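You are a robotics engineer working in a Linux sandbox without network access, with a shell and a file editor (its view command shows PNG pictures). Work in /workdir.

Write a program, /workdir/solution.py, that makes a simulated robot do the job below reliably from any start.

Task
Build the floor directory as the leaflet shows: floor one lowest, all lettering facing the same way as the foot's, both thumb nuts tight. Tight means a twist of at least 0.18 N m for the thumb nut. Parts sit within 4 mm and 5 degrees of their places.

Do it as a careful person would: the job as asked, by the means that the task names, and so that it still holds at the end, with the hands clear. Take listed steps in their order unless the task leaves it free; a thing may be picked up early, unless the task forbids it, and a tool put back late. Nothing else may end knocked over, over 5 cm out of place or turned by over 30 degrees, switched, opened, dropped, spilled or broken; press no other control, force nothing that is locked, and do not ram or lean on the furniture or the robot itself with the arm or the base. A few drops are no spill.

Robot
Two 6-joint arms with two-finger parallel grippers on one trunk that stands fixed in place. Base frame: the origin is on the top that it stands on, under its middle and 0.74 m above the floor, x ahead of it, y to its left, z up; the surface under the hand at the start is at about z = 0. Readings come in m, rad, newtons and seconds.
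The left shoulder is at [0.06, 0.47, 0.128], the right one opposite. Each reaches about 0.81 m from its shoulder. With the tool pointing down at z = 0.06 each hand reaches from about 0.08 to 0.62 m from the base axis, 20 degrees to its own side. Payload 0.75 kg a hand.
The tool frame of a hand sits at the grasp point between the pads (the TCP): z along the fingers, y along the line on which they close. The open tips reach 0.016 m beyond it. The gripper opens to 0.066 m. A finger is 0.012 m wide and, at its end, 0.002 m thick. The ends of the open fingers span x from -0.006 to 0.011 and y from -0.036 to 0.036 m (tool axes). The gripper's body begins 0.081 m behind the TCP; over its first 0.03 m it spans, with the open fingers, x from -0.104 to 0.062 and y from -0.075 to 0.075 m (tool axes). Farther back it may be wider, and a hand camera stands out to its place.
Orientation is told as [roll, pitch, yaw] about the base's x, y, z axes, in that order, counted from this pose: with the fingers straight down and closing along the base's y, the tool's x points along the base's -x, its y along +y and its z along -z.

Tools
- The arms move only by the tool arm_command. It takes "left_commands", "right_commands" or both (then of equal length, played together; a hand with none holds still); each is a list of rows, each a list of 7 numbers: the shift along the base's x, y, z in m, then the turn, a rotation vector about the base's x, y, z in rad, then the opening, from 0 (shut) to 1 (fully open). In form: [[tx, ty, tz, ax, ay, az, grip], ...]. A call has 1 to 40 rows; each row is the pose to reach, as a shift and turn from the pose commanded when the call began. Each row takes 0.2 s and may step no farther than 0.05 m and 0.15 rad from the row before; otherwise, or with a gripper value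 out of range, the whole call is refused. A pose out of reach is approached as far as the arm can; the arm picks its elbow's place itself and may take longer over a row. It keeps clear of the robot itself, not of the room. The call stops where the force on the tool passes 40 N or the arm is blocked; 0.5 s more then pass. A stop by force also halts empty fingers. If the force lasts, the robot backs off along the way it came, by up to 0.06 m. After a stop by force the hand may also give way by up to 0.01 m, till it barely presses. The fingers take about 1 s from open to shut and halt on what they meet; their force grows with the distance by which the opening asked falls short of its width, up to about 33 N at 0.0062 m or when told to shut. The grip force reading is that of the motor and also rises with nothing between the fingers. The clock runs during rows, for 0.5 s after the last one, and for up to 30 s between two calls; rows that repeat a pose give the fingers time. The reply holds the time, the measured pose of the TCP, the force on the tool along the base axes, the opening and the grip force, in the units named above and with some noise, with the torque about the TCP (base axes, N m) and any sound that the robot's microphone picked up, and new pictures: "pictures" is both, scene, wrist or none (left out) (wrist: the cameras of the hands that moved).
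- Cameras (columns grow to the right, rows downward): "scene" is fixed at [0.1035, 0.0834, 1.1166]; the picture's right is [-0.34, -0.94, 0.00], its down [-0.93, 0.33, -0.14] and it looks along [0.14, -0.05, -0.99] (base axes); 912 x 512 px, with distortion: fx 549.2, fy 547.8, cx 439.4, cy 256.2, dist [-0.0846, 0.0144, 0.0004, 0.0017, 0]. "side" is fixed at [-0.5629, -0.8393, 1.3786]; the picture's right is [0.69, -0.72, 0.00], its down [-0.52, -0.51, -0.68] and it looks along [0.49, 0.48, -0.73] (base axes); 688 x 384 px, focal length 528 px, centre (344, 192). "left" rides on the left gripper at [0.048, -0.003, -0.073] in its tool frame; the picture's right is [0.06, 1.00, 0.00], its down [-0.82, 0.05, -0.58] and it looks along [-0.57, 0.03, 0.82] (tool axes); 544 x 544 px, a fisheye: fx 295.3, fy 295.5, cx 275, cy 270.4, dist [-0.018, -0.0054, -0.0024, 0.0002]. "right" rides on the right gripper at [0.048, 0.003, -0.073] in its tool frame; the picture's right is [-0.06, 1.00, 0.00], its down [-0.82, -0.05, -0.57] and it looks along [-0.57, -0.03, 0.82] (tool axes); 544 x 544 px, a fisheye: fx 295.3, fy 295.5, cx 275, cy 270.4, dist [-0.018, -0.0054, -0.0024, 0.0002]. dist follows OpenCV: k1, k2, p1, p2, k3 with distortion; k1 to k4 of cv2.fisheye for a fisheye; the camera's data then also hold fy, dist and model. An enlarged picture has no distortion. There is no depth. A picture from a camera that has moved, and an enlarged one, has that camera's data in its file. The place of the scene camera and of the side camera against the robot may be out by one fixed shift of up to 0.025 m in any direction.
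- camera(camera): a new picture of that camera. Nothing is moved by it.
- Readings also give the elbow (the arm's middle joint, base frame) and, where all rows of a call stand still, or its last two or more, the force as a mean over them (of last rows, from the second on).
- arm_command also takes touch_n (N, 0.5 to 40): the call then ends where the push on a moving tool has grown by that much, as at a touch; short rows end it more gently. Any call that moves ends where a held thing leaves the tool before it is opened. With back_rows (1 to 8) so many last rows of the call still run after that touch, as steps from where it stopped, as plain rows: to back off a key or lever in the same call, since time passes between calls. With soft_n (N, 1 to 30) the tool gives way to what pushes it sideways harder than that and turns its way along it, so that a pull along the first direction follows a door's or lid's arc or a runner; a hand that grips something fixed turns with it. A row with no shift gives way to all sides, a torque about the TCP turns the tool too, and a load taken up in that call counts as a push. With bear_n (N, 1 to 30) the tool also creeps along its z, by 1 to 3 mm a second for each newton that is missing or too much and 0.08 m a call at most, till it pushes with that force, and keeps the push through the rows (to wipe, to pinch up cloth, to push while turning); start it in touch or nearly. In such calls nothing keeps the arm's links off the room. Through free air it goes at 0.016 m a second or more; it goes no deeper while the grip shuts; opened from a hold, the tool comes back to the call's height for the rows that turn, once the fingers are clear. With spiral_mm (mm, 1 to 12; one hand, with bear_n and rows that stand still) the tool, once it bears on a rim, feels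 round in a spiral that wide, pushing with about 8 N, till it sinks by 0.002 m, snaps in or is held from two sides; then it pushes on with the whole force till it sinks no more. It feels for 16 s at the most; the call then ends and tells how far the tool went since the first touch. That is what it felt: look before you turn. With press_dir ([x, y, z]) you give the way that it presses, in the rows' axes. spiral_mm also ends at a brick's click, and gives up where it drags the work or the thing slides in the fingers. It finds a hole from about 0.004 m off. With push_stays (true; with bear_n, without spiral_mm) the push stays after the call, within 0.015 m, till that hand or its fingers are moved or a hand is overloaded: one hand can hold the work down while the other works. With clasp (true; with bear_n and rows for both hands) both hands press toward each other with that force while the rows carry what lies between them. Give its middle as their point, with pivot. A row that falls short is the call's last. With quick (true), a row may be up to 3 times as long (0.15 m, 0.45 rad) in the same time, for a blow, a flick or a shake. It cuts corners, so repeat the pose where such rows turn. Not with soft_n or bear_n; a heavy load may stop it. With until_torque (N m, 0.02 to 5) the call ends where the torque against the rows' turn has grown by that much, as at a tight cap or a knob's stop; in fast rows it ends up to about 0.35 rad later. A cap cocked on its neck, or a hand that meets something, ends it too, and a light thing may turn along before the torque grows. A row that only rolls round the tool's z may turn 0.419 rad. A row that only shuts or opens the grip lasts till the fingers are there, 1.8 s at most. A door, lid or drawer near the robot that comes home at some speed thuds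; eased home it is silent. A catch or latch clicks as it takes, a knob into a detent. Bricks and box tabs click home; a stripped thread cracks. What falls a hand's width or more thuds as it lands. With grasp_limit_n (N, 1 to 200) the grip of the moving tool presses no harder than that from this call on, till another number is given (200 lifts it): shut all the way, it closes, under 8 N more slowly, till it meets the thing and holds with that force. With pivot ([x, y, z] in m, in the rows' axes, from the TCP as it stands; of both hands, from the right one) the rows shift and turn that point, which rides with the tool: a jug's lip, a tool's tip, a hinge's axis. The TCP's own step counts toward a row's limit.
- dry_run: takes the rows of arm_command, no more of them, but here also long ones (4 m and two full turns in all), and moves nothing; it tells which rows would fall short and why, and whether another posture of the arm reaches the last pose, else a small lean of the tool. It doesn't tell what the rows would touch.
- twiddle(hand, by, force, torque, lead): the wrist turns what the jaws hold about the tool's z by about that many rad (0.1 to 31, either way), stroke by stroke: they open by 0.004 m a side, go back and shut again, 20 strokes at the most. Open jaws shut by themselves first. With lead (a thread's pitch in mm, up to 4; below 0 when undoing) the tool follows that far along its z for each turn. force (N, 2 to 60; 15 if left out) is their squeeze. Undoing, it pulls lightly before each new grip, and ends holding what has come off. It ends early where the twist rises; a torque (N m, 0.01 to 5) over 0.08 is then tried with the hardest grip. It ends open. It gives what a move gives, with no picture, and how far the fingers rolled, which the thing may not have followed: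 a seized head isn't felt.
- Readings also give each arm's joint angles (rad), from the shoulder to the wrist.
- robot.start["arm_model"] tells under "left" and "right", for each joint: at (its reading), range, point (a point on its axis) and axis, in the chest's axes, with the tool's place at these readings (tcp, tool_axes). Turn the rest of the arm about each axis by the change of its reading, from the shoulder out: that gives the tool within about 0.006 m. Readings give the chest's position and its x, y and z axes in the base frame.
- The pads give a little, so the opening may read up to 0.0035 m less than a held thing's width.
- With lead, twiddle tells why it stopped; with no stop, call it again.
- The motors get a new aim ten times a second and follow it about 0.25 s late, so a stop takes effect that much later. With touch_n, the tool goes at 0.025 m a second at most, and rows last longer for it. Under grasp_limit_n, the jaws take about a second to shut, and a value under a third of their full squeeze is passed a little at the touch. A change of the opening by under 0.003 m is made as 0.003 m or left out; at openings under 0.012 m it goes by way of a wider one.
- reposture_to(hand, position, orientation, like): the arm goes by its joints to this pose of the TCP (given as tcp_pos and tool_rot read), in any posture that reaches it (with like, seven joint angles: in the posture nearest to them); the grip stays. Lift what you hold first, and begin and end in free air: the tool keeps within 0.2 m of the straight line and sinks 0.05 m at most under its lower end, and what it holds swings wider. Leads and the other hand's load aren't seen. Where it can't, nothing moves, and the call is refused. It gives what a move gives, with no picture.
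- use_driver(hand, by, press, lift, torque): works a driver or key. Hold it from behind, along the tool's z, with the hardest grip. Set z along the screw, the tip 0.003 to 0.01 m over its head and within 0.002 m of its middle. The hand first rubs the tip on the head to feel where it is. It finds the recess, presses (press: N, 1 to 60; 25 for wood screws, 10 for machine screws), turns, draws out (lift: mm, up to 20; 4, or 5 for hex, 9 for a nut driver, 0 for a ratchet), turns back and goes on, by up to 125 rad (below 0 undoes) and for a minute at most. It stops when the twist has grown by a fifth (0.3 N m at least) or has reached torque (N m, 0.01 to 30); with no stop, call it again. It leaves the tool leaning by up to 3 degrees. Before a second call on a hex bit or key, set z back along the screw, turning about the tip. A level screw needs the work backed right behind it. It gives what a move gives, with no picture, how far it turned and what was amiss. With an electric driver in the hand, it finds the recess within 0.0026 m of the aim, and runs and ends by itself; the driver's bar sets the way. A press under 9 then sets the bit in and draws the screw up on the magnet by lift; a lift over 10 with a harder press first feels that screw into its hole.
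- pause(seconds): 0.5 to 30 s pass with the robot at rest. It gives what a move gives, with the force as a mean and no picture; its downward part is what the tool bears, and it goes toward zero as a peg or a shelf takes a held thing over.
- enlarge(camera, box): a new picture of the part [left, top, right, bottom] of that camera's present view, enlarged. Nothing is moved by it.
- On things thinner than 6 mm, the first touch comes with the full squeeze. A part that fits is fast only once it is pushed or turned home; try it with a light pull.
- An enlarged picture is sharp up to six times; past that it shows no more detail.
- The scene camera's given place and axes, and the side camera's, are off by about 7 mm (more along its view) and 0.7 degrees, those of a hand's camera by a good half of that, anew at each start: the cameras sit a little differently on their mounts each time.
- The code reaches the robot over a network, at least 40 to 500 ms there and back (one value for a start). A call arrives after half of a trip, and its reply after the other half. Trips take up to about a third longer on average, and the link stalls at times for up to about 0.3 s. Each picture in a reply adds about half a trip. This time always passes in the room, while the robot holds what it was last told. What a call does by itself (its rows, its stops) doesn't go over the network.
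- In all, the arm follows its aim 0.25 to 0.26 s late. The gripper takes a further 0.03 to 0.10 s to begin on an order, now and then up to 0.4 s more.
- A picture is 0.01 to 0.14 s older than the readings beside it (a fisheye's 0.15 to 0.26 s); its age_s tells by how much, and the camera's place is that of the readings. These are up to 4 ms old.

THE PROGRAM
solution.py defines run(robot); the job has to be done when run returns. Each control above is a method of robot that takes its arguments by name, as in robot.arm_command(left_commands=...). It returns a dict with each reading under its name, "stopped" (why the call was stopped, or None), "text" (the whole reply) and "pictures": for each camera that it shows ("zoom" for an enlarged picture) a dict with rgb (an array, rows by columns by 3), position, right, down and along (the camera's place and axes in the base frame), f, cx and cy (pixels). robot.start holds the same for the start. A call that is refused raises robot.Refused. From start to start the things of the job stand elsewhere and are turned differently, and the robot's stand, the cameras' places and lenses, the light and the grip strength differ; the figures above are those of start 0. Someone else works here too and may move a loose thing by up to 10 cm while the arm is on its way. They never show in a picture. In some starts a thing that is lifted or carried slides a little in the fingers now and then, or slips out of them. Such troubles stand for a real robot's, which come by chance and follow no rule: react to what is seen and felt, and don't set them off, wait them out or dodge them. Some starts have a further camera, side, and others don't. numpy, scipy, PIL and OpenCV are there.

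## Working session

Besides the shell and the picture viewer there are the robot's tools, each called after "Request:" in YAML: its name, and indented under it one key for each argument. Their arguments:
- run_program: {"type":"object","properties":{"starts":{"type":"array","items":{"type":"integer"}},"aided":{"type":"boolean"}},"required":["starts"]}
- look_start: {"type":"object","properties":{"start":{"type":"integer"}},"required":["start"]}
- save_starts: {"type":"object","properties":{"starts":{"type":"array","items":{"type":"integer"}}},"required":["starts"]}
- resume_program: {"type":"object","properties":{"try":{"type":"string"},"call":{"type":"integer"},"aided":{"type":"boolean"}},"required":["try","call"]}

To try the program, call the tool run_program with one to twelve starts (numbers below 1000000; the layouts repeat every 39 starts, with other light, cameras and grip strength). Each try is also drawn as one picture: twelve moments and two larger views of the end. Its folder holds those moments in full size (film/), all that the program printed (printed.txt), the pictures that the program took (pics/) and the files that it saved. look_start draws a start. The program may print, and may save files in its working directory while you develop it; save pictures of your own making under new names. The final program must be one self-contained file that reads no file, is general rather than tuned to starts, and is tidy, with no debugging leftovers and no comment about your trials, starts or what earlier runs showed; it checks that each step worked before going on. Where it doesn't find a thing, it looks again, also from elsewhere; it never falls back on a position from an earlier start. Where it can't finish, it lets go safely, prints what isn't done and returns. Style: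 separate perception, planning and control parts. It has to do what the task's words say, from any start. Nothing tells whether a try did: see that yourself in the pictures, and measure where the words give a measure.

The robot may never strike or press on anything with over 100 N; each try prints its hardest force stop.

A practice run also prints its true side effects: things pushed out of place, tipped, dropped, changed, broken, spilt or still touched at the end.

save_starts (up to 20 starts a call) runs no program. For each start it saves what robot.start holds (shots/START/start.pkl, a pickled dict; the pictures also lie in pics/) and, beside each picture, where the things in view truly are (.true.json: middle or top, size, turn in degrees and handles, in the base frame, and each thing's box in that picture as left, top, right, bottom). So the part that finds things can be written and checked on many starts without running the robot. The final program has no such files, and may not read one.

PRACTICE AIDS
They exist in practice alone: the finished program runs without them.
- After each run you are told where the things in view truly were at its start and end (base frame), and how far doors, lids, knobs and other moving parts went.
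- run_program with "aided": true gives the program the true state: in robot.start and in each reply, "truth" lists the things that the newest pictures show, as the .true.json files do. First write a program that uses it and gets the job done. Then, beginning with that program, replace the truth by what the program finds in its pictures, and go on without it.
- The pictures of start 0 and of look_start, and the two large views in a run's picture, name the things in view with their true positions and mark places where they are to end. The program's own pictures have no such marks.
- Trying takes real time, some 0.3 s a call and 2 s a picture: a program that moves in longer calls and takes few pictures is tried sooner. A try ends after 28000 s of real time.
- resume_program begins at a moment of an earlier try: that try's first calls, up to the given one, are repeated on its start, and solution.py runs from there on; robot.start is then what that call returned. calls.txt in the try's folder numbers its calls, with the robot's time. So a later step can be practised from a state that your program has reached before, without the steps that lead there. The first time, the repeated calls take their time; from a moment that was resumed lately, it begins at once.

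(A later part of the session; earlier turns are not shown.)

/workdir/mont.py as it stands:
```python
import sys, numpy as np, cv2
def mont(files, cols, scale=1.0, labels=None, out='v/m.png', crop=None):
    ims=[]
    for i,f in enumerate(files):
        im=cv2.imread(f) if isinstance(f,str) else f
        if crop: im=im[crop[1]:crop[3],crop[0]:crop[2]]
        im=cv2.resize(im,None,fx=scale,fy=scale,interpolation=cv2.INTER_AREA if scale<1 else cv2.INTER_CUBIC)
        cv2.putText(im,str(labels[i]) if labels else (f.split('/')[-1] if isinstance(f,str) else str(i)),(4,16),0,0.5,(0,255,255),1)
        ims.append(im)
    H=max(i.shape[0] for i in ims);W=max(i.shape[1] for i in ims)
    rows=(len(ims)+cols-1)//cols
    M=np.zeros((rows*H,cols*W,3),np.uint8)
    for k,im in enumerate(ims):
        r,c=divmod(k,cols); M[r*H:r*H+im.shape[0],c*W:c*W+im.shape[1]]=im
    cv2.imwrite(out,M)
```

View /workdir/v/a.png

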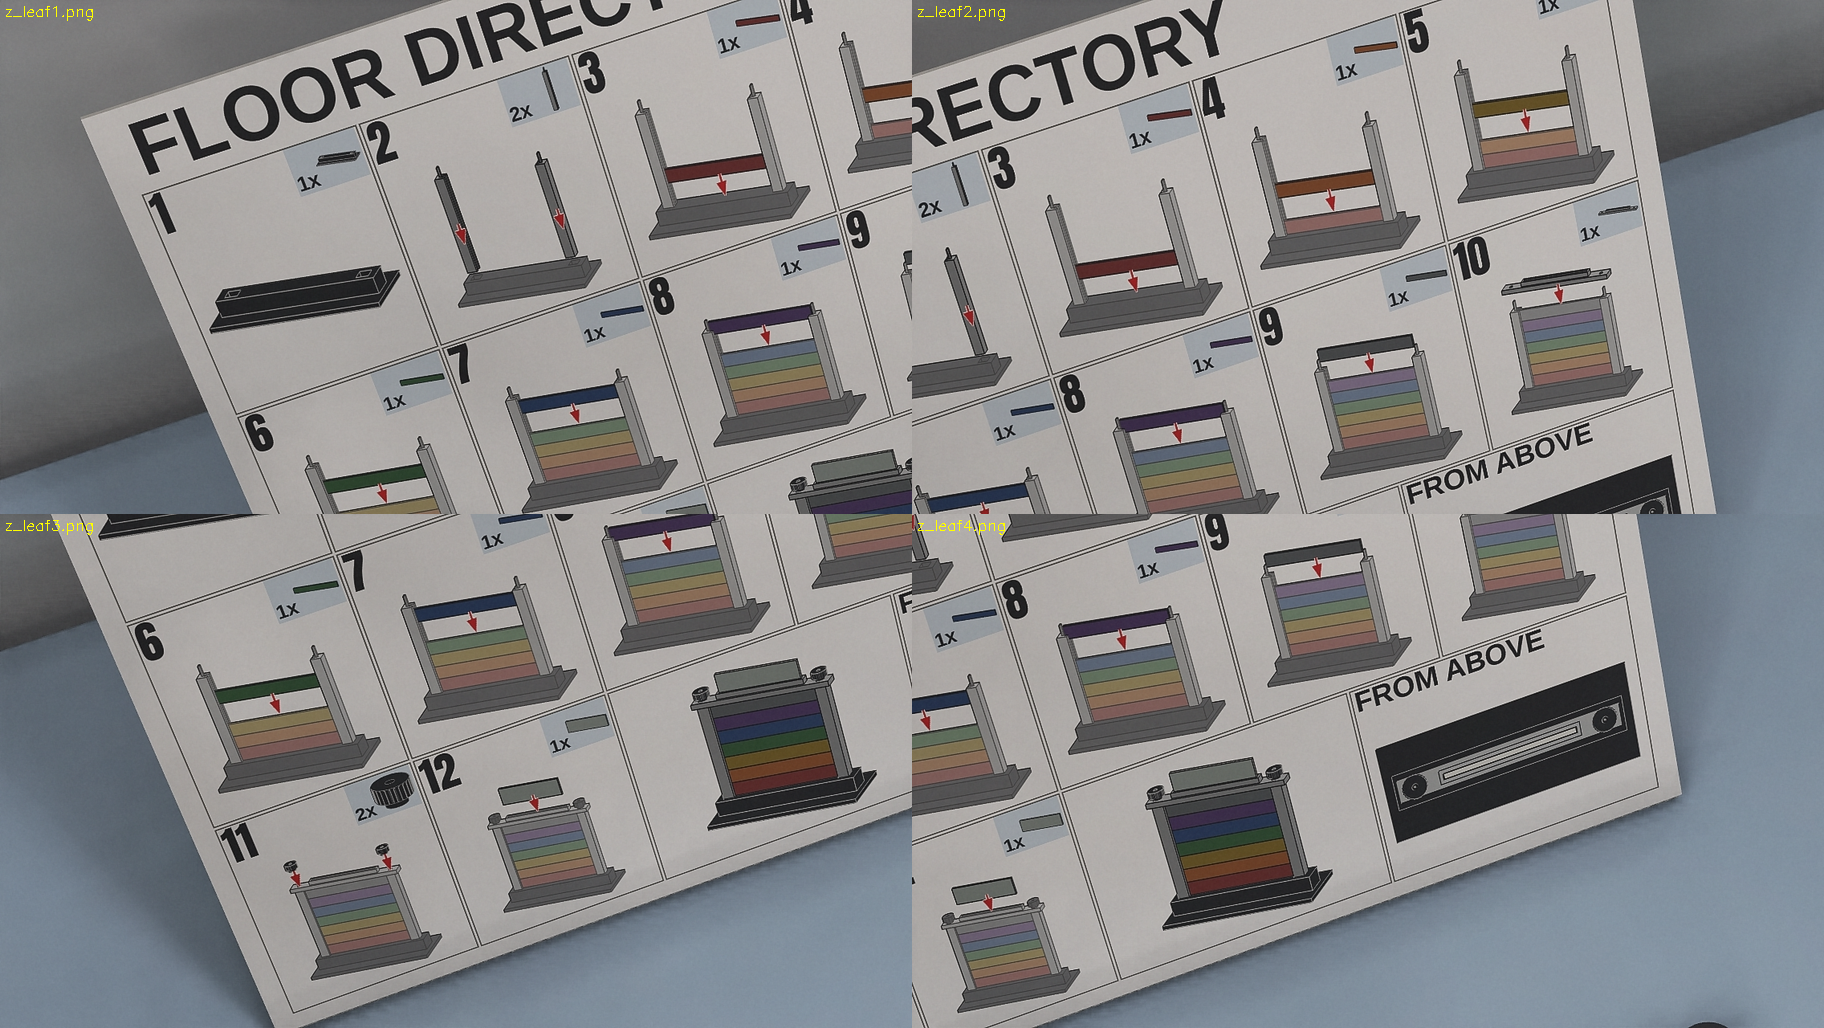

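View /workdir/v/b.png

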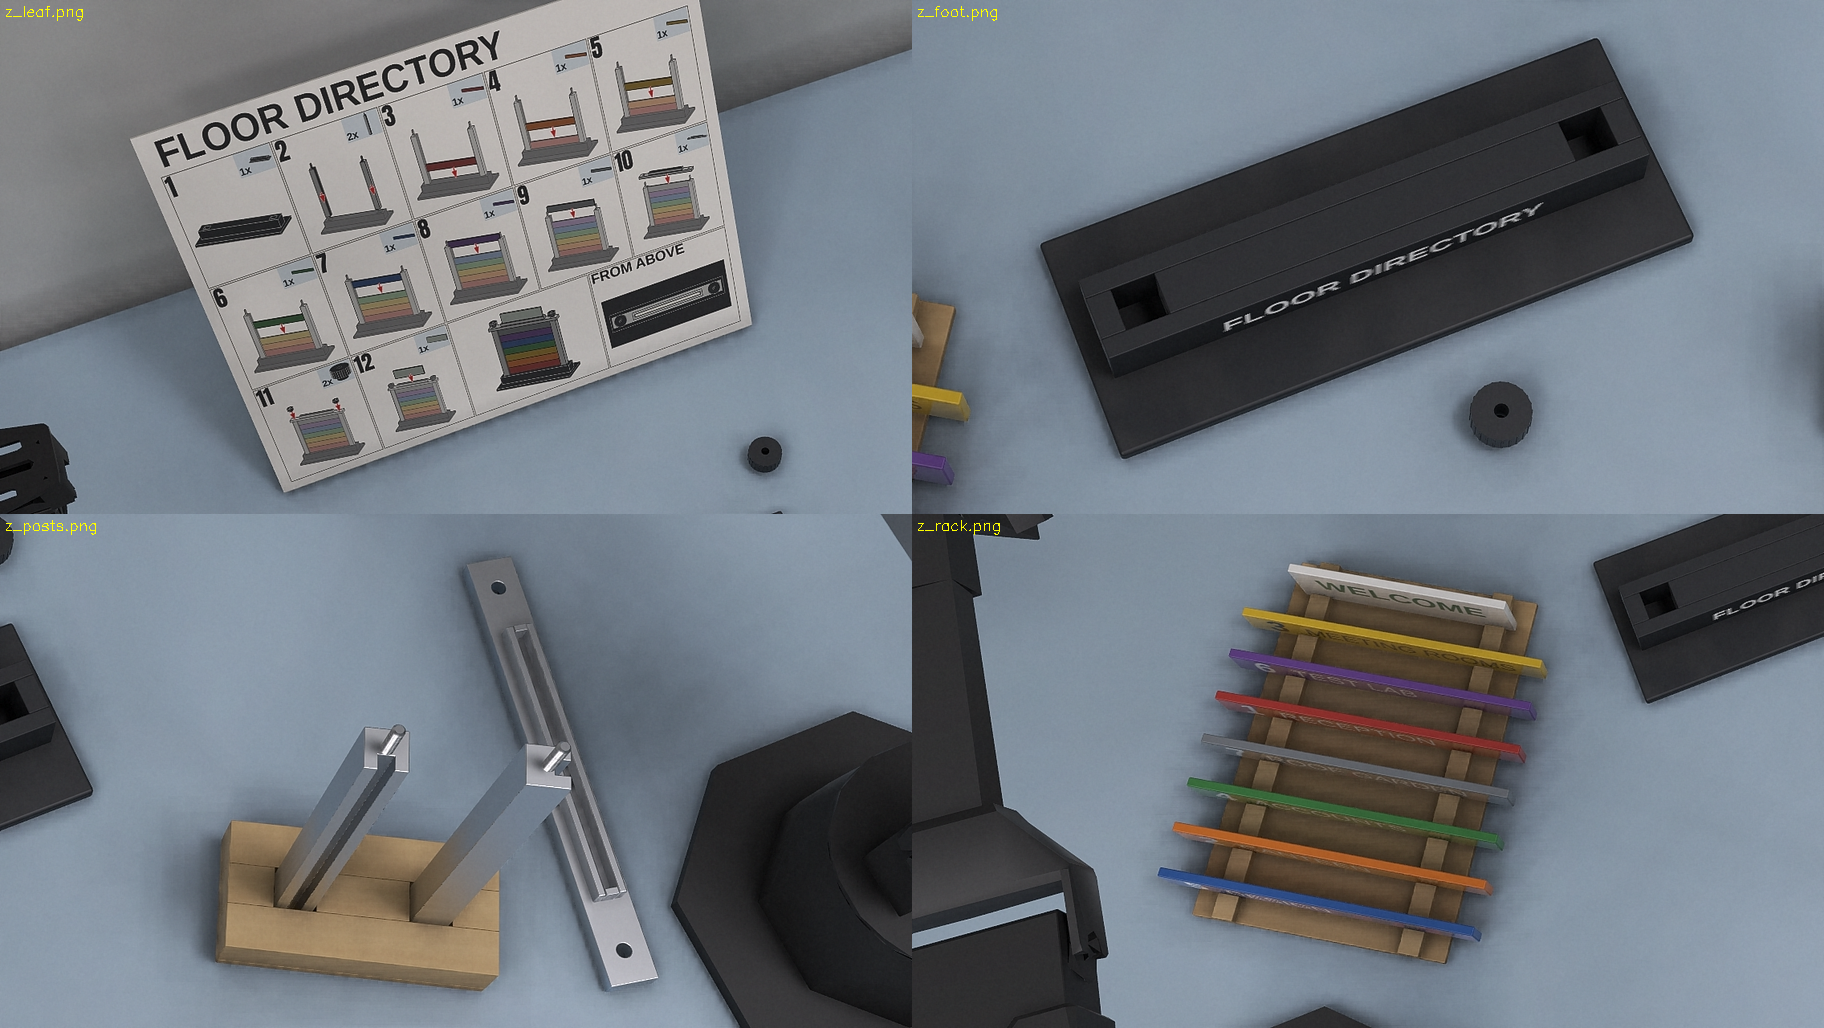

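```bash
cd /workdir; python3 - <<'E'
import json,pickle,glob,numpy as np
L={}
for i in range(39):
    th={}
    for f in glob.glob(f'shots/{i}/pics/*.true.json'):
        for x in json.load(open(f))['things']:
            th[(x['name'],tuple(x['centre']))]=x
    th=list(th.values()); L[i]=th
    d=pickle.load(open(f'shots/{i}/start.pkl','rb'))
    g=lambda n:[x for x in th if x['name']==n]
    ps=sorted(g('grooved post'),key=lambda x:-x['centre'][1])
    print(i,[(p['centre'][:2],int(p['yaw'])) for p in ps],set(x['yaw'] for x in g('floor slat')+g('welcome plate')+g('slat holder')),[x['centre'][:2] for x in g('sign foot')],np.round(d['left_tcp_pos'],2),np.round(d['right_tcp_pos'],2),np.round(d['pictures']['scene']['position'],2),int(d['pictures']['scene']['f']),d['pictures']['scene']['rgb'].shape[1], d['pictures']['left']['rgb'].shape[1],int(d['pictures']['left']['f']))
pickle.dump(L,open('layouts.pkl','wb'))
print(set(x['name'] for th in L.values() for x in th))
print(set((x['name'],tuple(x['size'])) for th in L.values() for x in th))
E
cat > solution.py <<'E'
import numpy as np, cv2, time, os
def run(robot):
    def show(tag,r):
        print('---',tag,round(time.time()-t0,1)); print(r['text']); print([k for k in r if k not in robot.start])
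    t0=time.time()
    r=robot.arm_command(right_commands=[[0,0,0.02*k,0,0,0,1] for k in range(1,5)]); show('up',r)
    r=robot.pause(seconds=1.0); show('pause',r)
    r=robot.dry_run(right_commands=[[0,0.3,0,0,0,0,1],[0,0.8,0,0,0,0,1]]); show('dry',r)
    r=robot.camera(camera='right'); show('cam',r)
    r=robot.enlarge(camera='right',box=[136,136,408,408]); show('enl',r); print({k:(v if k!='rgb' else v.shape) for k,v in r['pictures']['zoom'].items()})
    r=robot.enlarge(camera='right',box=[0,0,544,544]); show('enl',r); print({k:(v if k!='rgb' else v.shape) for k,v in r['pictures']['zoom'].items()})
    r=robot.enlarge(camera='right',box=[400,50,500,150]); show('enl',r); print({k:(v if k!='rgb' else v.shape) for k,v in r['pictures']['zoom'].items()})
    r=robot.enlarge(camera='right',box=[200,200,340,260]); show('enl',r); print({k:(v if k!='rgb' else v.shape) for k,v in r['pictures']['zoom'].items()})
    r=robot.reposture_to(hand='right',position=[0.3,-0.3,0.3],orientation=[0.3,0,0.5]); show('rep',r)
    r=robot.arm_command(right_commands=[[0,0,0,0,0,0,0]]*2,pictures='wrist'); show('shut',r)
    for k in range(8):
        r=robot.arm_command(right_commands=[[0.001,0,0,0,0,0,0]]); print(r['time_s'],r['right_tcp_pos'],r['right_tool_rot'],r['right_ft_force'],round(time.time()-t0,1))
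    for k in range(12):
        r=robot.arm_command(right_commands=[[-0.001,0,0,0,0,0,0]]); print(r['time_s'],r['right_tcp_pos'],r['right_tool_rot'],r['right_ft_force'])
    for k in range(8):
        r=robot.arm_command(right_commands=[[0,0,0.001,0,0,0,0]]); print(r['time_s'],r['right_tcp_pos'],r['right_tool_rot'],r['right_ft_force'])
E
```

```text
0 [([0.367, -0.211], -166), ([0.384, -0.279], -76)] {-80.0} [[0.33, 0.03]] [0.29 0.34 0.31] [ 0.4  -0.47  0.2 ] [0.1  0.08 1.12] 549 912 544 295
1 [([0.272, -0.245], -180), ([0.273, -0.315], -90)] {-79.0} [[0.28, -0.02]] [0.32 0.16 0.25] [ 0.34 -0.1   0.25] [ 0.04 -0.3   1.02] 597 912 544 295
2 [([0.243, -0.298], 142), ([0.2, -0.353], -128)] {-88.0} [[0.33, -0.07]] [0.29 0.21 0.31] [ 0.29 -0.03  0.25] [-0.08 -0.33  1.36] 655 912 544 295
3 [([0.232, -0.296], -141), ([0.277, -0.35], -51)] {-96.0} [[0.33, -0.07]] [0.31 0.17 0.25] [ 0.28 -0.07  0.27] [0.54 0.14 1.04] 489 912 544 295
4 [([0.196, -0.183], 176), ([0.192, -0.253], -94)] {-88.0} [[0.33, 0.03]] [0.32 0.34 0.25] [ 0.29 -0.01  0.25] [ 0.05 -0.12  1.11] 514 912 544 295
5 [([0.188, -0.252], 148), ([0.151, -0.312], -122)] {-90.0} [[0.28, -0.02]] [0.39 0.28 0.25] [ 0.29 -0.03  0.25] [ 0.51 -0.65  0.88] 466 912 544 295
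6 [([0.349, -0.301], 174), ([0.342, -0.371], -96)] {-95.0} [[0.33, -0.07]] [0.3  0.18 0.29] [ 0.34 -0.11  0.25] [-0.05  0.1   1.07] 479 912 544 295
7 [([0.179, -0.178], 151), ([0.145, -0.239], -119)] {-122.0} [] [0.43 0.42 0.25] [ 0.4  -0.47  0.2 ] [-0.08  0.19  1.06] 586 912 544 295
8 [([0.221, -0.238], 173), ([0.212, -0.308], -97)] {-97.0} [] [0.44 0.41 0.25] [ 0.4  -0.47  0.2 ] [0.33 0.12 1.12] 463 912 544 295
9 [([0.124, -0.235], -172), ([0.134, -0.304], -82)] {-109.0} [[0.33, -0.02]] [0.31 0.28 0.33] [ 0.4  -0.47  0.2 ] [-0.07 -0.2   1.08] 520 912 544 295
10 [([0.285, -0.299], -175), ([0.291, -0.368], -85)] {-103.0} [[0.28, -0.02]] [0.34 0.3  0.28] [ 0.29 -0.03  0.25] [-0.08 -0.12  1.36] 655 912 544 295
11 [([0.226, -0.148], -143), ([0.268, -0.204], -53)] {-80.0} [[0.28, 0.08]] [0.32 0.28 0.31] [ 0.4  -0.47  0.2 ] [-0.21 -0.26  1.38] 655 912 544 295
12 [([0.224, -0.255], 171), ([0.213, -0.324], -99)] {-105.0} [[0.28, 0.03]] [0.34 0.34 0.3 ] [ 0.4  -0.47  0.2 ] [0.21 0.13 1.12] 498 912 544 295
13 [([0.198, -0.194], -179), ([0.199, -0.264], -89)] {-120.0} [[0.33, 0.03]] [0.33 0.37 0.31] [ 0.29 -0.02  0.25] [-0.1   0.21  1.45] 655 912 544 295
14 [([0.192, -0.185], 144), ([0.151, -0.242], -126)] {-100.0} [[0.33, 0.03]] [0.31 0.35 0.27] [ 0.4  -0.47  0.2 ] [-0.2  -0.02  1.38] 655 912 544 295
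15 [([0.32, -0.312], 150), ([0.285, -0.373], -120)] {-71.0} [[0.33, -0.07]] [0.33 0.13 0.25] [ 0.32 -0.14  0.25] [-0.1   0.06  1.14] 594 912 544 295
16 [([0.326, -0.336], -162), ([0.347, -0.402], -72)] {-73.0} [[0.33, -0.07]] [0.33 0.14 0.25] [ 0.34 -0.11  0.25] [-0.03 -0.05  0.99] 655 912 544 295
17 [([0.256, -0.194], -158), ([0.282, -0.259], -68)] {-89.0} [] [0.32 0.49 0.29] [ 0.4  -0.47  0.2 ] [0.01 0.15 1.09] 649 912 544 295
18 [([0.166, -0.259], -149), ([0.202, -0.318], -59)] {-78.0} [[0.33, -0.07]] [0.35 0.23 0.25] [ 0.28 -0.08  0.27] [-0.04 -0.11  1.17] 645 912 544 295
19 [([0.275, -0.307], -173), ([0.283, -0.376], -83)] {-122.0} [[0.33, -0.07]] [0.3  0.18 0.25] [ 0.35 -0.07  0.25] [-0.02  0.14  1.14] 490 912 544 295
20 [([0.285, -0.332], 158), ([0.258, -0.397], -112)] {-100.0} [[0.33, -0.07]] [0.31 0.18 0.25] [ 0.33 -0.14  0.28] [-0.03  0.07  1.11] 523 912 544 295
21 [([0.164, -0.092], -157), ([0.191, -0.156], -67)] {-92.0} [[0.33, 0.03]] [0.28 0.31 0.34] [ 0.4  -0.47  0.2 ] [-0.01  0.11  1.09] 611 912 544 295
22 [([0.311, -0.322], 151), ([0.278, -0.383], -119)] {-72.0} [[0.33, -0.07]] [0.31 0.17 0.25] [ 0.34 -0.09  0.25] [ 0.01 -0.2   1.1 ] 622 912 544 295
23 [([0.143, -0.218], -153), ([0.175, -0.28], -63)] {-120.0} [[0.33, 0.03]] [0.3  0.3  0.35] [ 0.4  -0.47  0.2 ] [-0.12  0.09  1.06] 633 912 544 295
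24 [([0.239, -0.226], 170), ([0.226, -0.295], -100)] {-80.0} [[0.28, -0.02]] [0.33 0.37 0.29] [ 0.29 -0.02  0.25] [-0.24  0.25  1.36] 655 912 544 295
25 [([0.279, -0.329], 155), ([0.249, -0.392], -115)] {-114.0} [[0.33, -0.07]] [0.33 0.14 0.25] [ 0.27 -0.11  0.25] [ 0.07 -0.2   1.05] 582 912 544 295
26 [([0.154, -0.227], 151), ([0.12, -0.289], -119)] {-77.0} [[0.28, -0.02]] [0.31 0.17 0.25] [ 0.34 -0.11  0.25] [-0.19  0.33  1.33] 655 912 544 295
27 [([0.274, -0.307], 168), ([0.26, -0.376], -102)] {-99.0} [[0.33, -0.07]] [0.32 0.16 0.25] [ 0.35 -0.08  0.25] [ 0.01 -0.14  1.06] 597 912 544 295
28 [([0.292, -0.325], -144), ([0.333, -0.381], -54)] {-101.0} [[0.33, -0.07]] [0.33 0.13 0.25] [ 0.31 -0.18  0.25] [ 0.1  -0.06  1.09] 612 912 544 295
29 [([0.219, -0.301], -147), ([0.257, -0.36], -57)] {-92.0} [[0.28, -0.02]] [0.3  0.19 0.25] [ 0.28 -0.08  0.28] [0.39 0.29 1.4 ] 612 912 544 295
30 [([0.145, -0.247], 171), ([0.134, -0.316], -99)] {-70.0} [[0.33, -0.12]] [0.34 0.09 0.25] [ 0.32 -0.15  0.27] [-0.02 -0.16  1.13] 578 912 544 295
31 [([0.275, -0.36], -166), ([0.292, -0.427], -76)] {-103.0} [[0.33, -0.07]] [0.33 0.14 0.25] [ 0.32 -0.16  0.25] [0.43 0.16 1.47] 643 912 544 295
32 [([0.118, -0.193], -146), ([0.157, -0.251], -56)] {-89.0} [[0.33, 0.03]] [0.29 0.2  0.31] [ 0.29 -0.03  0.25] [0.25 0.23 1.45] 651 912 544 295
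33 [([0.232, -0.387], -172), ([0.243, -0.466], -82)] {-76.0} [[0.28, -0.12]] [0.34 0.11 0.25] [ 0.33 -0.12  0.27] [-0.13 -0.01  1.05] 619 912 544 295
34 [([0.14, -0.235], -157), ([0.167, -0.299], -67)] {-61.0} [[0.33, -0.02]] [0.3  0.29 0.32] [ 0.4  -0.47  0.2 ] [-0.07  0.07  1.07] 593 912 544 295
35 [([0.313, -0.319], 180), ([0.312, -0.389], -90)] {-66.0} [[0.33, -0.12]] [0.34 0.09 0.25] [ 0.34 -0.24  0.25] [-0.13 -0.06  1.46] 655 912 544 295
36 [([0.165, -0.23], -176), ([0.169, -0.3], -86)] {-87.0} [[0.33, -0.07]] [0.32 0.15 0.29] [ 0.34 -0.1   0.25] [0.   0.17 1.  ] 517 912 544 295
37 [([0.242, -0.336], -158), ([0.268, -0.401], -68)] {-119.0} [[0.28, -0.12]] [0.32 0.16 0.25] [ 0.33 -0.12  0.25] [ 0.13 -0.21  1.53] 655 912 544 295
38 [([0.194, -0.319], -168), ([0.2, -0.39], -78)] {-83.0} [[0.33, -0.07]] [0.32 0.14 0.25] [ 0.33 -0.13  0.25] [-0.06 -0.03  1.1 ] 655 912 544 295
{'top rail', 'floor slat', 'leaflet', 'post holder', 'thumb nut', 'grooved post', 'welcome plate', 'sign foot', 'slat holder'}
{('thumb nut', (0.027, 0.027, 0.018)), ('post holder', (0.14, 0.07, 0.03)), ('top rail', (0.252, 0.026, 0.02)), ('sign foot', (0.28, 0.11, 0.036)), ('floor slat', (0.208, 0.006, 0.026)), ('slat holder', (0.17, 0.25, 0.014)), ('leaflet', (0.42, 0.193, 0.265)), ('welcome plate', (0.15, 0.006, 0.045)), ('grooved post', (0.02, 0.02, 0.233))}
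```

Request:
run_program:
  starts: [0]

```text
start 0: the program ran to its end; ended at 43 s after 38 calls; force stops 0; side effects: none; picture: runs/004_start0/film.png
truly, at the start (base frame, m): grooved post middle [0.367, -0.211, 0.123], turned -166.0 degrees; grooved post middle [0.384, -0.279, 0.123], turned -76.0 degrees; top rail middle [0.224, -0.096, 0.01], turned -97.0 degrees; floor slat middle [0.334, 0.388, 0.019], turned -80.0 degrees; floor slat middle [0.246, 0.373, 0.019], turned -80.0 degrees; floor slat middle [0.394, 0.398, 0.019], turned -80.0 degrees; floor slat middle [0.275, 0.378, 0.019], turned -80.0 degrees; floor slat middle [0.216, 0.368, 0.019], turned -80.0 degrees; floor slat middle [0.364, 0.393, 0.019], turned -80.0 degrees; floor slat middle [0.305, 0.383, 0.019], turned -80.0 degrees; welcome plate middle [0.423, 0.403, 0.029], turned -80.0 degrees; thumb nut middle [0.5, -0.082, 0.009], turned -103.0 degrees; thumb nut middle [0.08, -0.247, 0.009], turned 61.0 degrees; post holder middle [0.376, -0.245, 0.015], turned -76.0 degrees; slat holder middle [0.32, 0.385, 0.007], turned -80.0 degrees; sign foot middle [0.33, 0.03, 0.018], turned -90.0 degrees
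truly, at the end (base frame, m): grooved post middle [0.367, -0.211, 0.123], turned -166.0 degrees; grooved post middle [0.384, -0.279, 0.123], turned -76.0 degrees; top rail middle [0.224, -0.096, 0.01], turned -97.0 degrees; floor slat middle [0.334, 0.388, 0.019], turned -80.0 degrees; floor slat middle [0.246, 0.373, 0.019], turned -80.0 degrees; floor slat middle [0.394, 0.398, 0.019], turned -80.0 degrees; floor slat middle [0.275, 0.378, 0.019], turned -80.0 degrees; floor slat middle [0.216, 0.368, 0.019], turned -80.0 degrees; floor slat middle [0.364, 0.393, 0.019], turned -80.0 degrees; floor slat middle [0.305, 0.383, 0.019], turned -80.0 degrees; welcome plate middle [0.423, 0.403, 0.029], turned -80.0 degrees; thumb nut middle [0.5, -0.082, 0.009], turned -103.0 degrees; thumb nut middle [0.08, -0.247, 0.009], turned 61.0 degrees; post holder middle [0.376, -0.245, 0.015], turned -76.0 degrees; slat holder middle [0.32, 0.385, 0.007], turned -80.0 degrees; sign foot middle [0.33, 0.03, 0.018], turned -90.0 degrees
force: [8.2, 2.7, 4.4]
right_mean force: [7.87, 3.02, 4.23]
right_wrist_torque: [0.11, -0.01, -0.04]
right_finger_gap: 0.0
right_grip_force: 25.6
right_joint angles: [0.414, -0.175, 0.0, 1.578, 0.302, 1.78, -0.023]
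right_elbow: [0.066, -0.4669, 0.434]
right joints allow a turn about the tool's z of: [2.967, -2.967]
chest position: [-0.0, 0.0, 0.1279]
chest axes: [[1.0, 0.0, 0.0], [0.0, 1.0, 0.0], [0.0, 0.0, 1.0]]
['left_mean force', 'right_mean force', "right joints allow a turn about the tool's z of"]
12.2 [0.3044, -0.2992, 0.2933] [0.298, 0.024, 0.497] [6.3, 1.5, 3.0] 15.8
13.3 [0.3043, -0.2992, 0.2933] [0.298, 0.024, 0.497] [2.9, 0.3, 0.0] 16.5
14.5 [0.3043, -0.2991, 0.2935] [0.298, 0.023, 0.501] [-3.2, -0.8, -4.5] 17.3
15.6 [0.3044, -0.2991, 0.2939] [0.298, 0.021, 0.503] [-5.7, -1.6, -6.7] 18.0
16.7 [0.3049, -0.2996, 0.2942] [0.298, 0.019, 0.503] [-1.8, 0.5, -4.1] 18.7
17.9 [0.3054, -0.3, 0.2946] [0.297, 0.017, 0.502] [-7.1, -1.8, -7.1] 20.4
19.0 [0.3056, -0.3, 0.2949] [0.297, 0.016, 0.502] [-6.5, -1.0, -6.3] 21.2
20.2 [0.3058, -0.3003, 0.2953] [0.297, 0.016, 0.502] [-6.1, -0.4, -5.9] 22.0
21.4 [0.306, -0.3003, 0.2956] [0.297, 0.014, 0.503] [-5.0, -1.2, -5.6]
22.6 [0.3061, -0.3003, 0.2957] [0.297, 0.014, 0.503] [-3.3, -0.7, -3.8]
23.7 [0.3061, -0.3003, 0.2958] [0.297, 0.014, 0.503] [1.3, -0.5, 0.9]
24.8 [0.3061, -0.3003, 0.2957] [0.297, 0.014, 0.503] [1.4, -0.5, 1.7]
25.9 [0.306, -0.3003, 0.2956] [0.297, 0.014, 0.503] [5.5, 3.0, 4.4]
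27.0 [0.3056, -0.3003, 0.2949] [0.297, 0.016, 0.505] [6.7, 2.1, 6.5]
28.1 [0.3049, -0.2999, 0.294] [0.297, 0.019, 0.504] [7.5, 2.4, 6.4]
29.3 [0.3042, -0.2993, 0.294] [0.297, 0.021, 0.504] [7.7, 1.7, 5.7]
30.4 [0.3038, -0.2993, 0.293] [0.296, 0.023, 0.504] [9.6, 2.6, 6.3]
31.6 [0.3029, -0.2995, 0.2933] [0.296, 0.023, 0.504] [8.5, 3.5, 5.1]
32.8 [0.3015, -0.2994, 0.2936] [0.296, 0.023, 0.502] [8.4, 2.8, 6.2]
34.0 [0.3008, -0.2996, 0.2928] [0.296, 0.025, 0.502] [8.7, 3.1, 6.8]
35.1 [0.3003, -0.2992, 0.2927] [0.297, 0.026, 0.503] [5.7, 2.2, 1.9]
36.2 [0.3, -0.2992, 0.293] [0.297, 0.025, 0.503] [6.1, 1.6, -0.1]
37.3 [0.2999, -0.2992, 0.2932] [0.297, 0.025, 0.501] [2.0, 0.7, -3.3]
38.5 [0.2992, -0.2994, 0.2937] [0.296, 0.028, 0.501] [-0.6, -1.1, -7.0]
39.6 [0.299, -0.2995, 0.2941] [0.296, 0.028, 0.503] [-1.5, -1.1, -6.6]
40.7 [0.2989, -0.2997, 0.2957] [0.296, 0.028, 0.505] [-1.7, 0.0, -7.4]
41.8 [0.2988, -0.2998, 0.298] [0.295, 0.025, 0.503] [-2.7, -1.8, -6.8]
43.0 [0.2982, -0.3, 0.299] [0.295, 0.026, 0.502] [-2.6, -0.6, -8.1]
```

```bash
cd /workdir; cat $(ls -d runs/* | tail -1)/printed.txt | grep -v '^left_' | grep -v chest
```

```text
--- up 1.2
time_s: 1.6
right_tcp_pos: [0.3951, -0.4699, 0.2849]
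right_tool_rot: [-0.002, 0.004, 0.005]
right_ft_force: [-9.5, -0.7, -7.9]
right_wrist_torque: [-0.05, -0.25, 0.0]
right_finger_gap: 0.066
right_grip_force: 0.1
right_joint angles: [0.002, -0.063, 0.0, 1.454, -0.002, 1.754, -0.003]
right_elbow: [0.101, -0.4701, 0.431]
right joints allow a turn about the tool's z of: [2.967, -2.967]
["right joints allow a turn about the tool's z of"]
--- pause 2.2
time_s: 3.5
right_tcp_pos: [0.3956, -0.47, 0.2861]
right_tool_rot: [-0.002, 0.004, 0.005]
right_ft_force: [-8.6, -0.7, -6.7]
right_mean force: [-9.14, -0.3, -7.95]
right_wrist_torque: [-0.03, -0.26, -0.03]
right_finger_gap: 0.066
right_grip_force: 0.0
right_joint angles: [0.002, -0.061, 0.0, 1.449, -0.002, 1.758, -0.003]
right_elbow: [0.101, -0.4701, 0.431]
['left_mean force', 'right_mean force']
--- dry 2.7
right hand would fall short: row 2 (row 2: joint 5 at its end (1 is at the shoulder); short by 0.445 m and 0.0 rad; no clear posture reaches the last pose from here)
['right hand would fall short']
--- cam 4.4
taken
['taken']
--- enl 5.8
1.68 times; it has an f, cx and cy of its own
['1.68 times; it has an f, cx and cy of its own']
{'position': array([ 0.3483, -0.4673,  0.3596]), 'right': array([ 0.0555,  0.9985, -0.001 ]), 'down': array([ 0.8185, -0.0449,  0.5727]), 'along': array([ 0.5719, -0.0327, -0.8197]), 'f': 496.5, 'cx': 278.9, 'cy': 268.0, 'age_s': 0.24, 'rgb': (544, 544, 3)}
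--- enl 7.3
0.43 times; it has an f, cx and cy of its own
['0.43 times; it has an f, cx and cy of its own']
{'position': array([ 0.3484, -0.4673,  0.3597]), 'right': array([ 0.0555,  0.9985, -0.001 ]), 'down': array([ 0.8184, -0.0449,  0.5729]), 'along': array([ 0.572 , -0.0326, -0.8196]), 'f': 126.9, 'cx': 271.8, 'cy': 271.8, 'age_s': 0.244, 'rgb': (544, 544, 3)}
--- enl 9.0
1.98 times; it has an f, cx and cy of its own
['1.98 times; it has an f, cx and cy of its own']
{'position': array([ 0.3484, -0.4673,  0.3598]), 'right': array([ 0.0555,  0.9985, -0.001 ]), 'down': array([ 0.8183, -0.0449,  0.5731]), 'along': array([ 0.5722, -0.0326, -0.8194]), 'f': 583.3, 'cx': -282.7, 'cy': 812.2, 'age_s': 0.235, 'rgb': (544, 544, 3)}
--- enl 10.3
3.73 times; it has an f, cx and cy of its own
['3.73 times; it has an f, cx and cy of its own']
{'position': array([ 0.3485, -0.4673,  0.3599]), 'right': array([ 5.550e-02,  9.985e-01, -9.000e-04]), 'down': array([ 0.8182, -0.0449,  0.5732]), 'along': array([ 0.5723, -0.0326, -0.8194]), 'f': 1100.7, 'cx': 291.8, 'cy': 428.2, 'age_s': 0.249, 'rgb': (544, 544, 3)}
--- rep 11.9
time_s: 8.6
right_tcp_pos: [0.3064, -0.2998, 0.2931]
right_tool_rot: [0.292, 0.019, 0.492]
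right_ft_force: [9.2, 2.9, 5.4]
right_wrist_torque: [0.04, -0.31, -0.11]
right_finger_gap: 0.066
right_grip_force: 0.1
right_joint angles: [0.412, -0.175, 0.0, 1.576, 0.295, 1.775, -0.023]
right_elbow: [0.066, -0.4669, 0.434]
[]
--- shut 14.6
time_s: 10.9
right_tcp_pos: [0.3046, -0.2991, 0.2934]
right_tool_rot: [0.298, 0.024, 0.496]
right_ft_force: [8.2, 2.7, 4.4]
right_mean force: [7.87, 3.02, 4.23]
right_wrist_torque: [0.11, -0.01, -0.04]
right_finger_gap: 0.0
right_grip_force: 25.6
right_joint angles: [0.414, -0.175, 0.0, 1.578, 0.302, 1.78, -0.023]
right_elbow: [0.066, -0.4669, 0.434]
right joints allow a turn about the tool's z of: [2.967, -2.967]
['left_mean force', 'right_mean force', "right joints allow a turn about the tool's z of"]
12.2 [0.3044, -0.2992, 0.2933] [0.298, 0.024, 0.497] [6.3, 1.5, 3.0] 15.8
13.3 [0.3043, -0.2992, 0.2933] [0.298, 0.024, 0.497] [2.9, 0.3, 0.0] 16.5
14.5 [0.3043, -0.2991, 0.2935] [0.298, 0.023, 0.501] [-3.2, -0.8, -4.5] 17.3
15.6 [0.3044, -0.2991, 0.2939] [0.298, 0.021, 0.503] [-5.7, -1.6, -6.7] 18.0
16.7 [0.3049, -0.2996, 0.2942] [0.298, 0.019, 0.503] [-1.8, 0.5, -4.1] 18.7
17.9 [0.3054, -0.3, 0.2946] [0.297, 0.017, 0.502] [-7.1, -1.8, -7.1] 20.4
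19.0 [0.3056, -0.3, 0.2949] [0.297, 0.016, 0.502] [-6.5, -1.0, -6.3] 21.2
20.2 [0.3058, -0.3003, 0.2953] [0.297, 0.016, 0.502] [-6.1, -0.4, -5.9] 22.0
21.4 [0.306, -0.3003, 0.2956] [0.297, 0.014, 0.503] [-5.0, -1.2, -5.6]
22.6 [0.3061, -0.3003, 0.2957] [0.297, 0.014, 0.503] [-3.3, -0.7, -3.8]
23.7 [0.3061, -0.3003, 0.2958] [0.297, 0.014, 0.503] [1.3, -0.5, 0.9]
24.8 [0.3061, -0.3003, 0.2957] [0.297, 0.014, 0.503] [1.4, -0.5, 1.7]
25.9 [0.306, -0.3003, 0.2956] [0.297, 0.014, 0.503] [5.5, 3.0, 4.4]
27.0 [0.3056, -0.3003, 0.2949] [0.297, 0.016, 0.505] [6.7, 2.1, 6.5]
28.1 [0.3049, -0.2999, 0.294] [0.297, 0.019, 0.504] [7.5, 2.4, 6.4]
29.3 [0.3042, -0.2993, 0.294] [0.297, 0.021, 0.504] [7.7, 1.7, 5.7]
30.4 [0.3038, -0.2993, 0.293] [0.296, 0.023, 0.504] [9.6, 2.6, 6.3]
31.6 [0.3029, -0.2995, 0.2933] [0.296, 0.023, 0.504] [8.5, 3.5, 5.1]
32.8 [0.3015, -0.2994, 0.2936] [0.296, 0.023, 0.502] [8.4, 2.8, 6.2]
34.0 [0.3008, -0.2996, 0.2928] [0.296, 0.025, 0.502] [8.7, 3.1, 6.8]
35.1 [0.3003, -0.2992, 0.2927] [0.297, 0.026, 0.503] [5.7, 2.2, 1.9]
36.2 [0.3, -0.2992, 0.293] [0.297, 0.025, 0.503] [6.1, 1.6, -0.1]
37.3 [0.2999, -0.2992, 0.2932] [0.297, 0.025, 0.501] [2.0, 0.7, -3.3]
38.5 [0.2992, -0.2994, 0.2937] [0.296, 0.028, 0.501] [-0.6, -1.1, -7.0]
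39.6 [0.299, -0.2995, 0.2941] [0.296, 0.028, 0.503] [-1.5, -1.1, -6.6]
40.7 [0.2989, -0.2997, 0.2957] [0.296, 0.028, 0.505] [-1.7, 0.0, -7.4]
41.8 [0.2988, -0.2998, 0.298] [0.295, 0.025, 0.503] [-2.7, -1.8, -6.8]
43.0 [0.2982, -0.3, 0.299] [0.295, 0.026, 0.502] [-2.6, -0.6, -8.1]
```

```bash
cd /workdir; ls runs/004_start0/pics runs/004_start0/film; python3 -c "
from mont import *
import glob
f=sorted(glob.glob('runs/004_start0/pics/*.png'))[4:]
mont(f,3,1,out='v/a.png')
"
```

```text
runs/004_start0/film:
00_0s.png
01_5s.png
02_5s.png
03_11s.png
04_17s.png
05_23s.png
06_23s.png
07_28s.png
08_34s.png
09_40s.png
10_40s.png
11_43s.png

runs/004_start0/pics:
000_left.json
000_left.png
000_right.json
000_right.png
000_scene.json
000_scene.png
000_side.json
000_side.png
004_right.json
004_right.png
005_zoom.json
005_zoom.png
006_zoom.json
006_zoom.png
008_zoom.json
008_zoom.png
009_zoom.json
009_zoom.png
011_right.json
011_right.png
```

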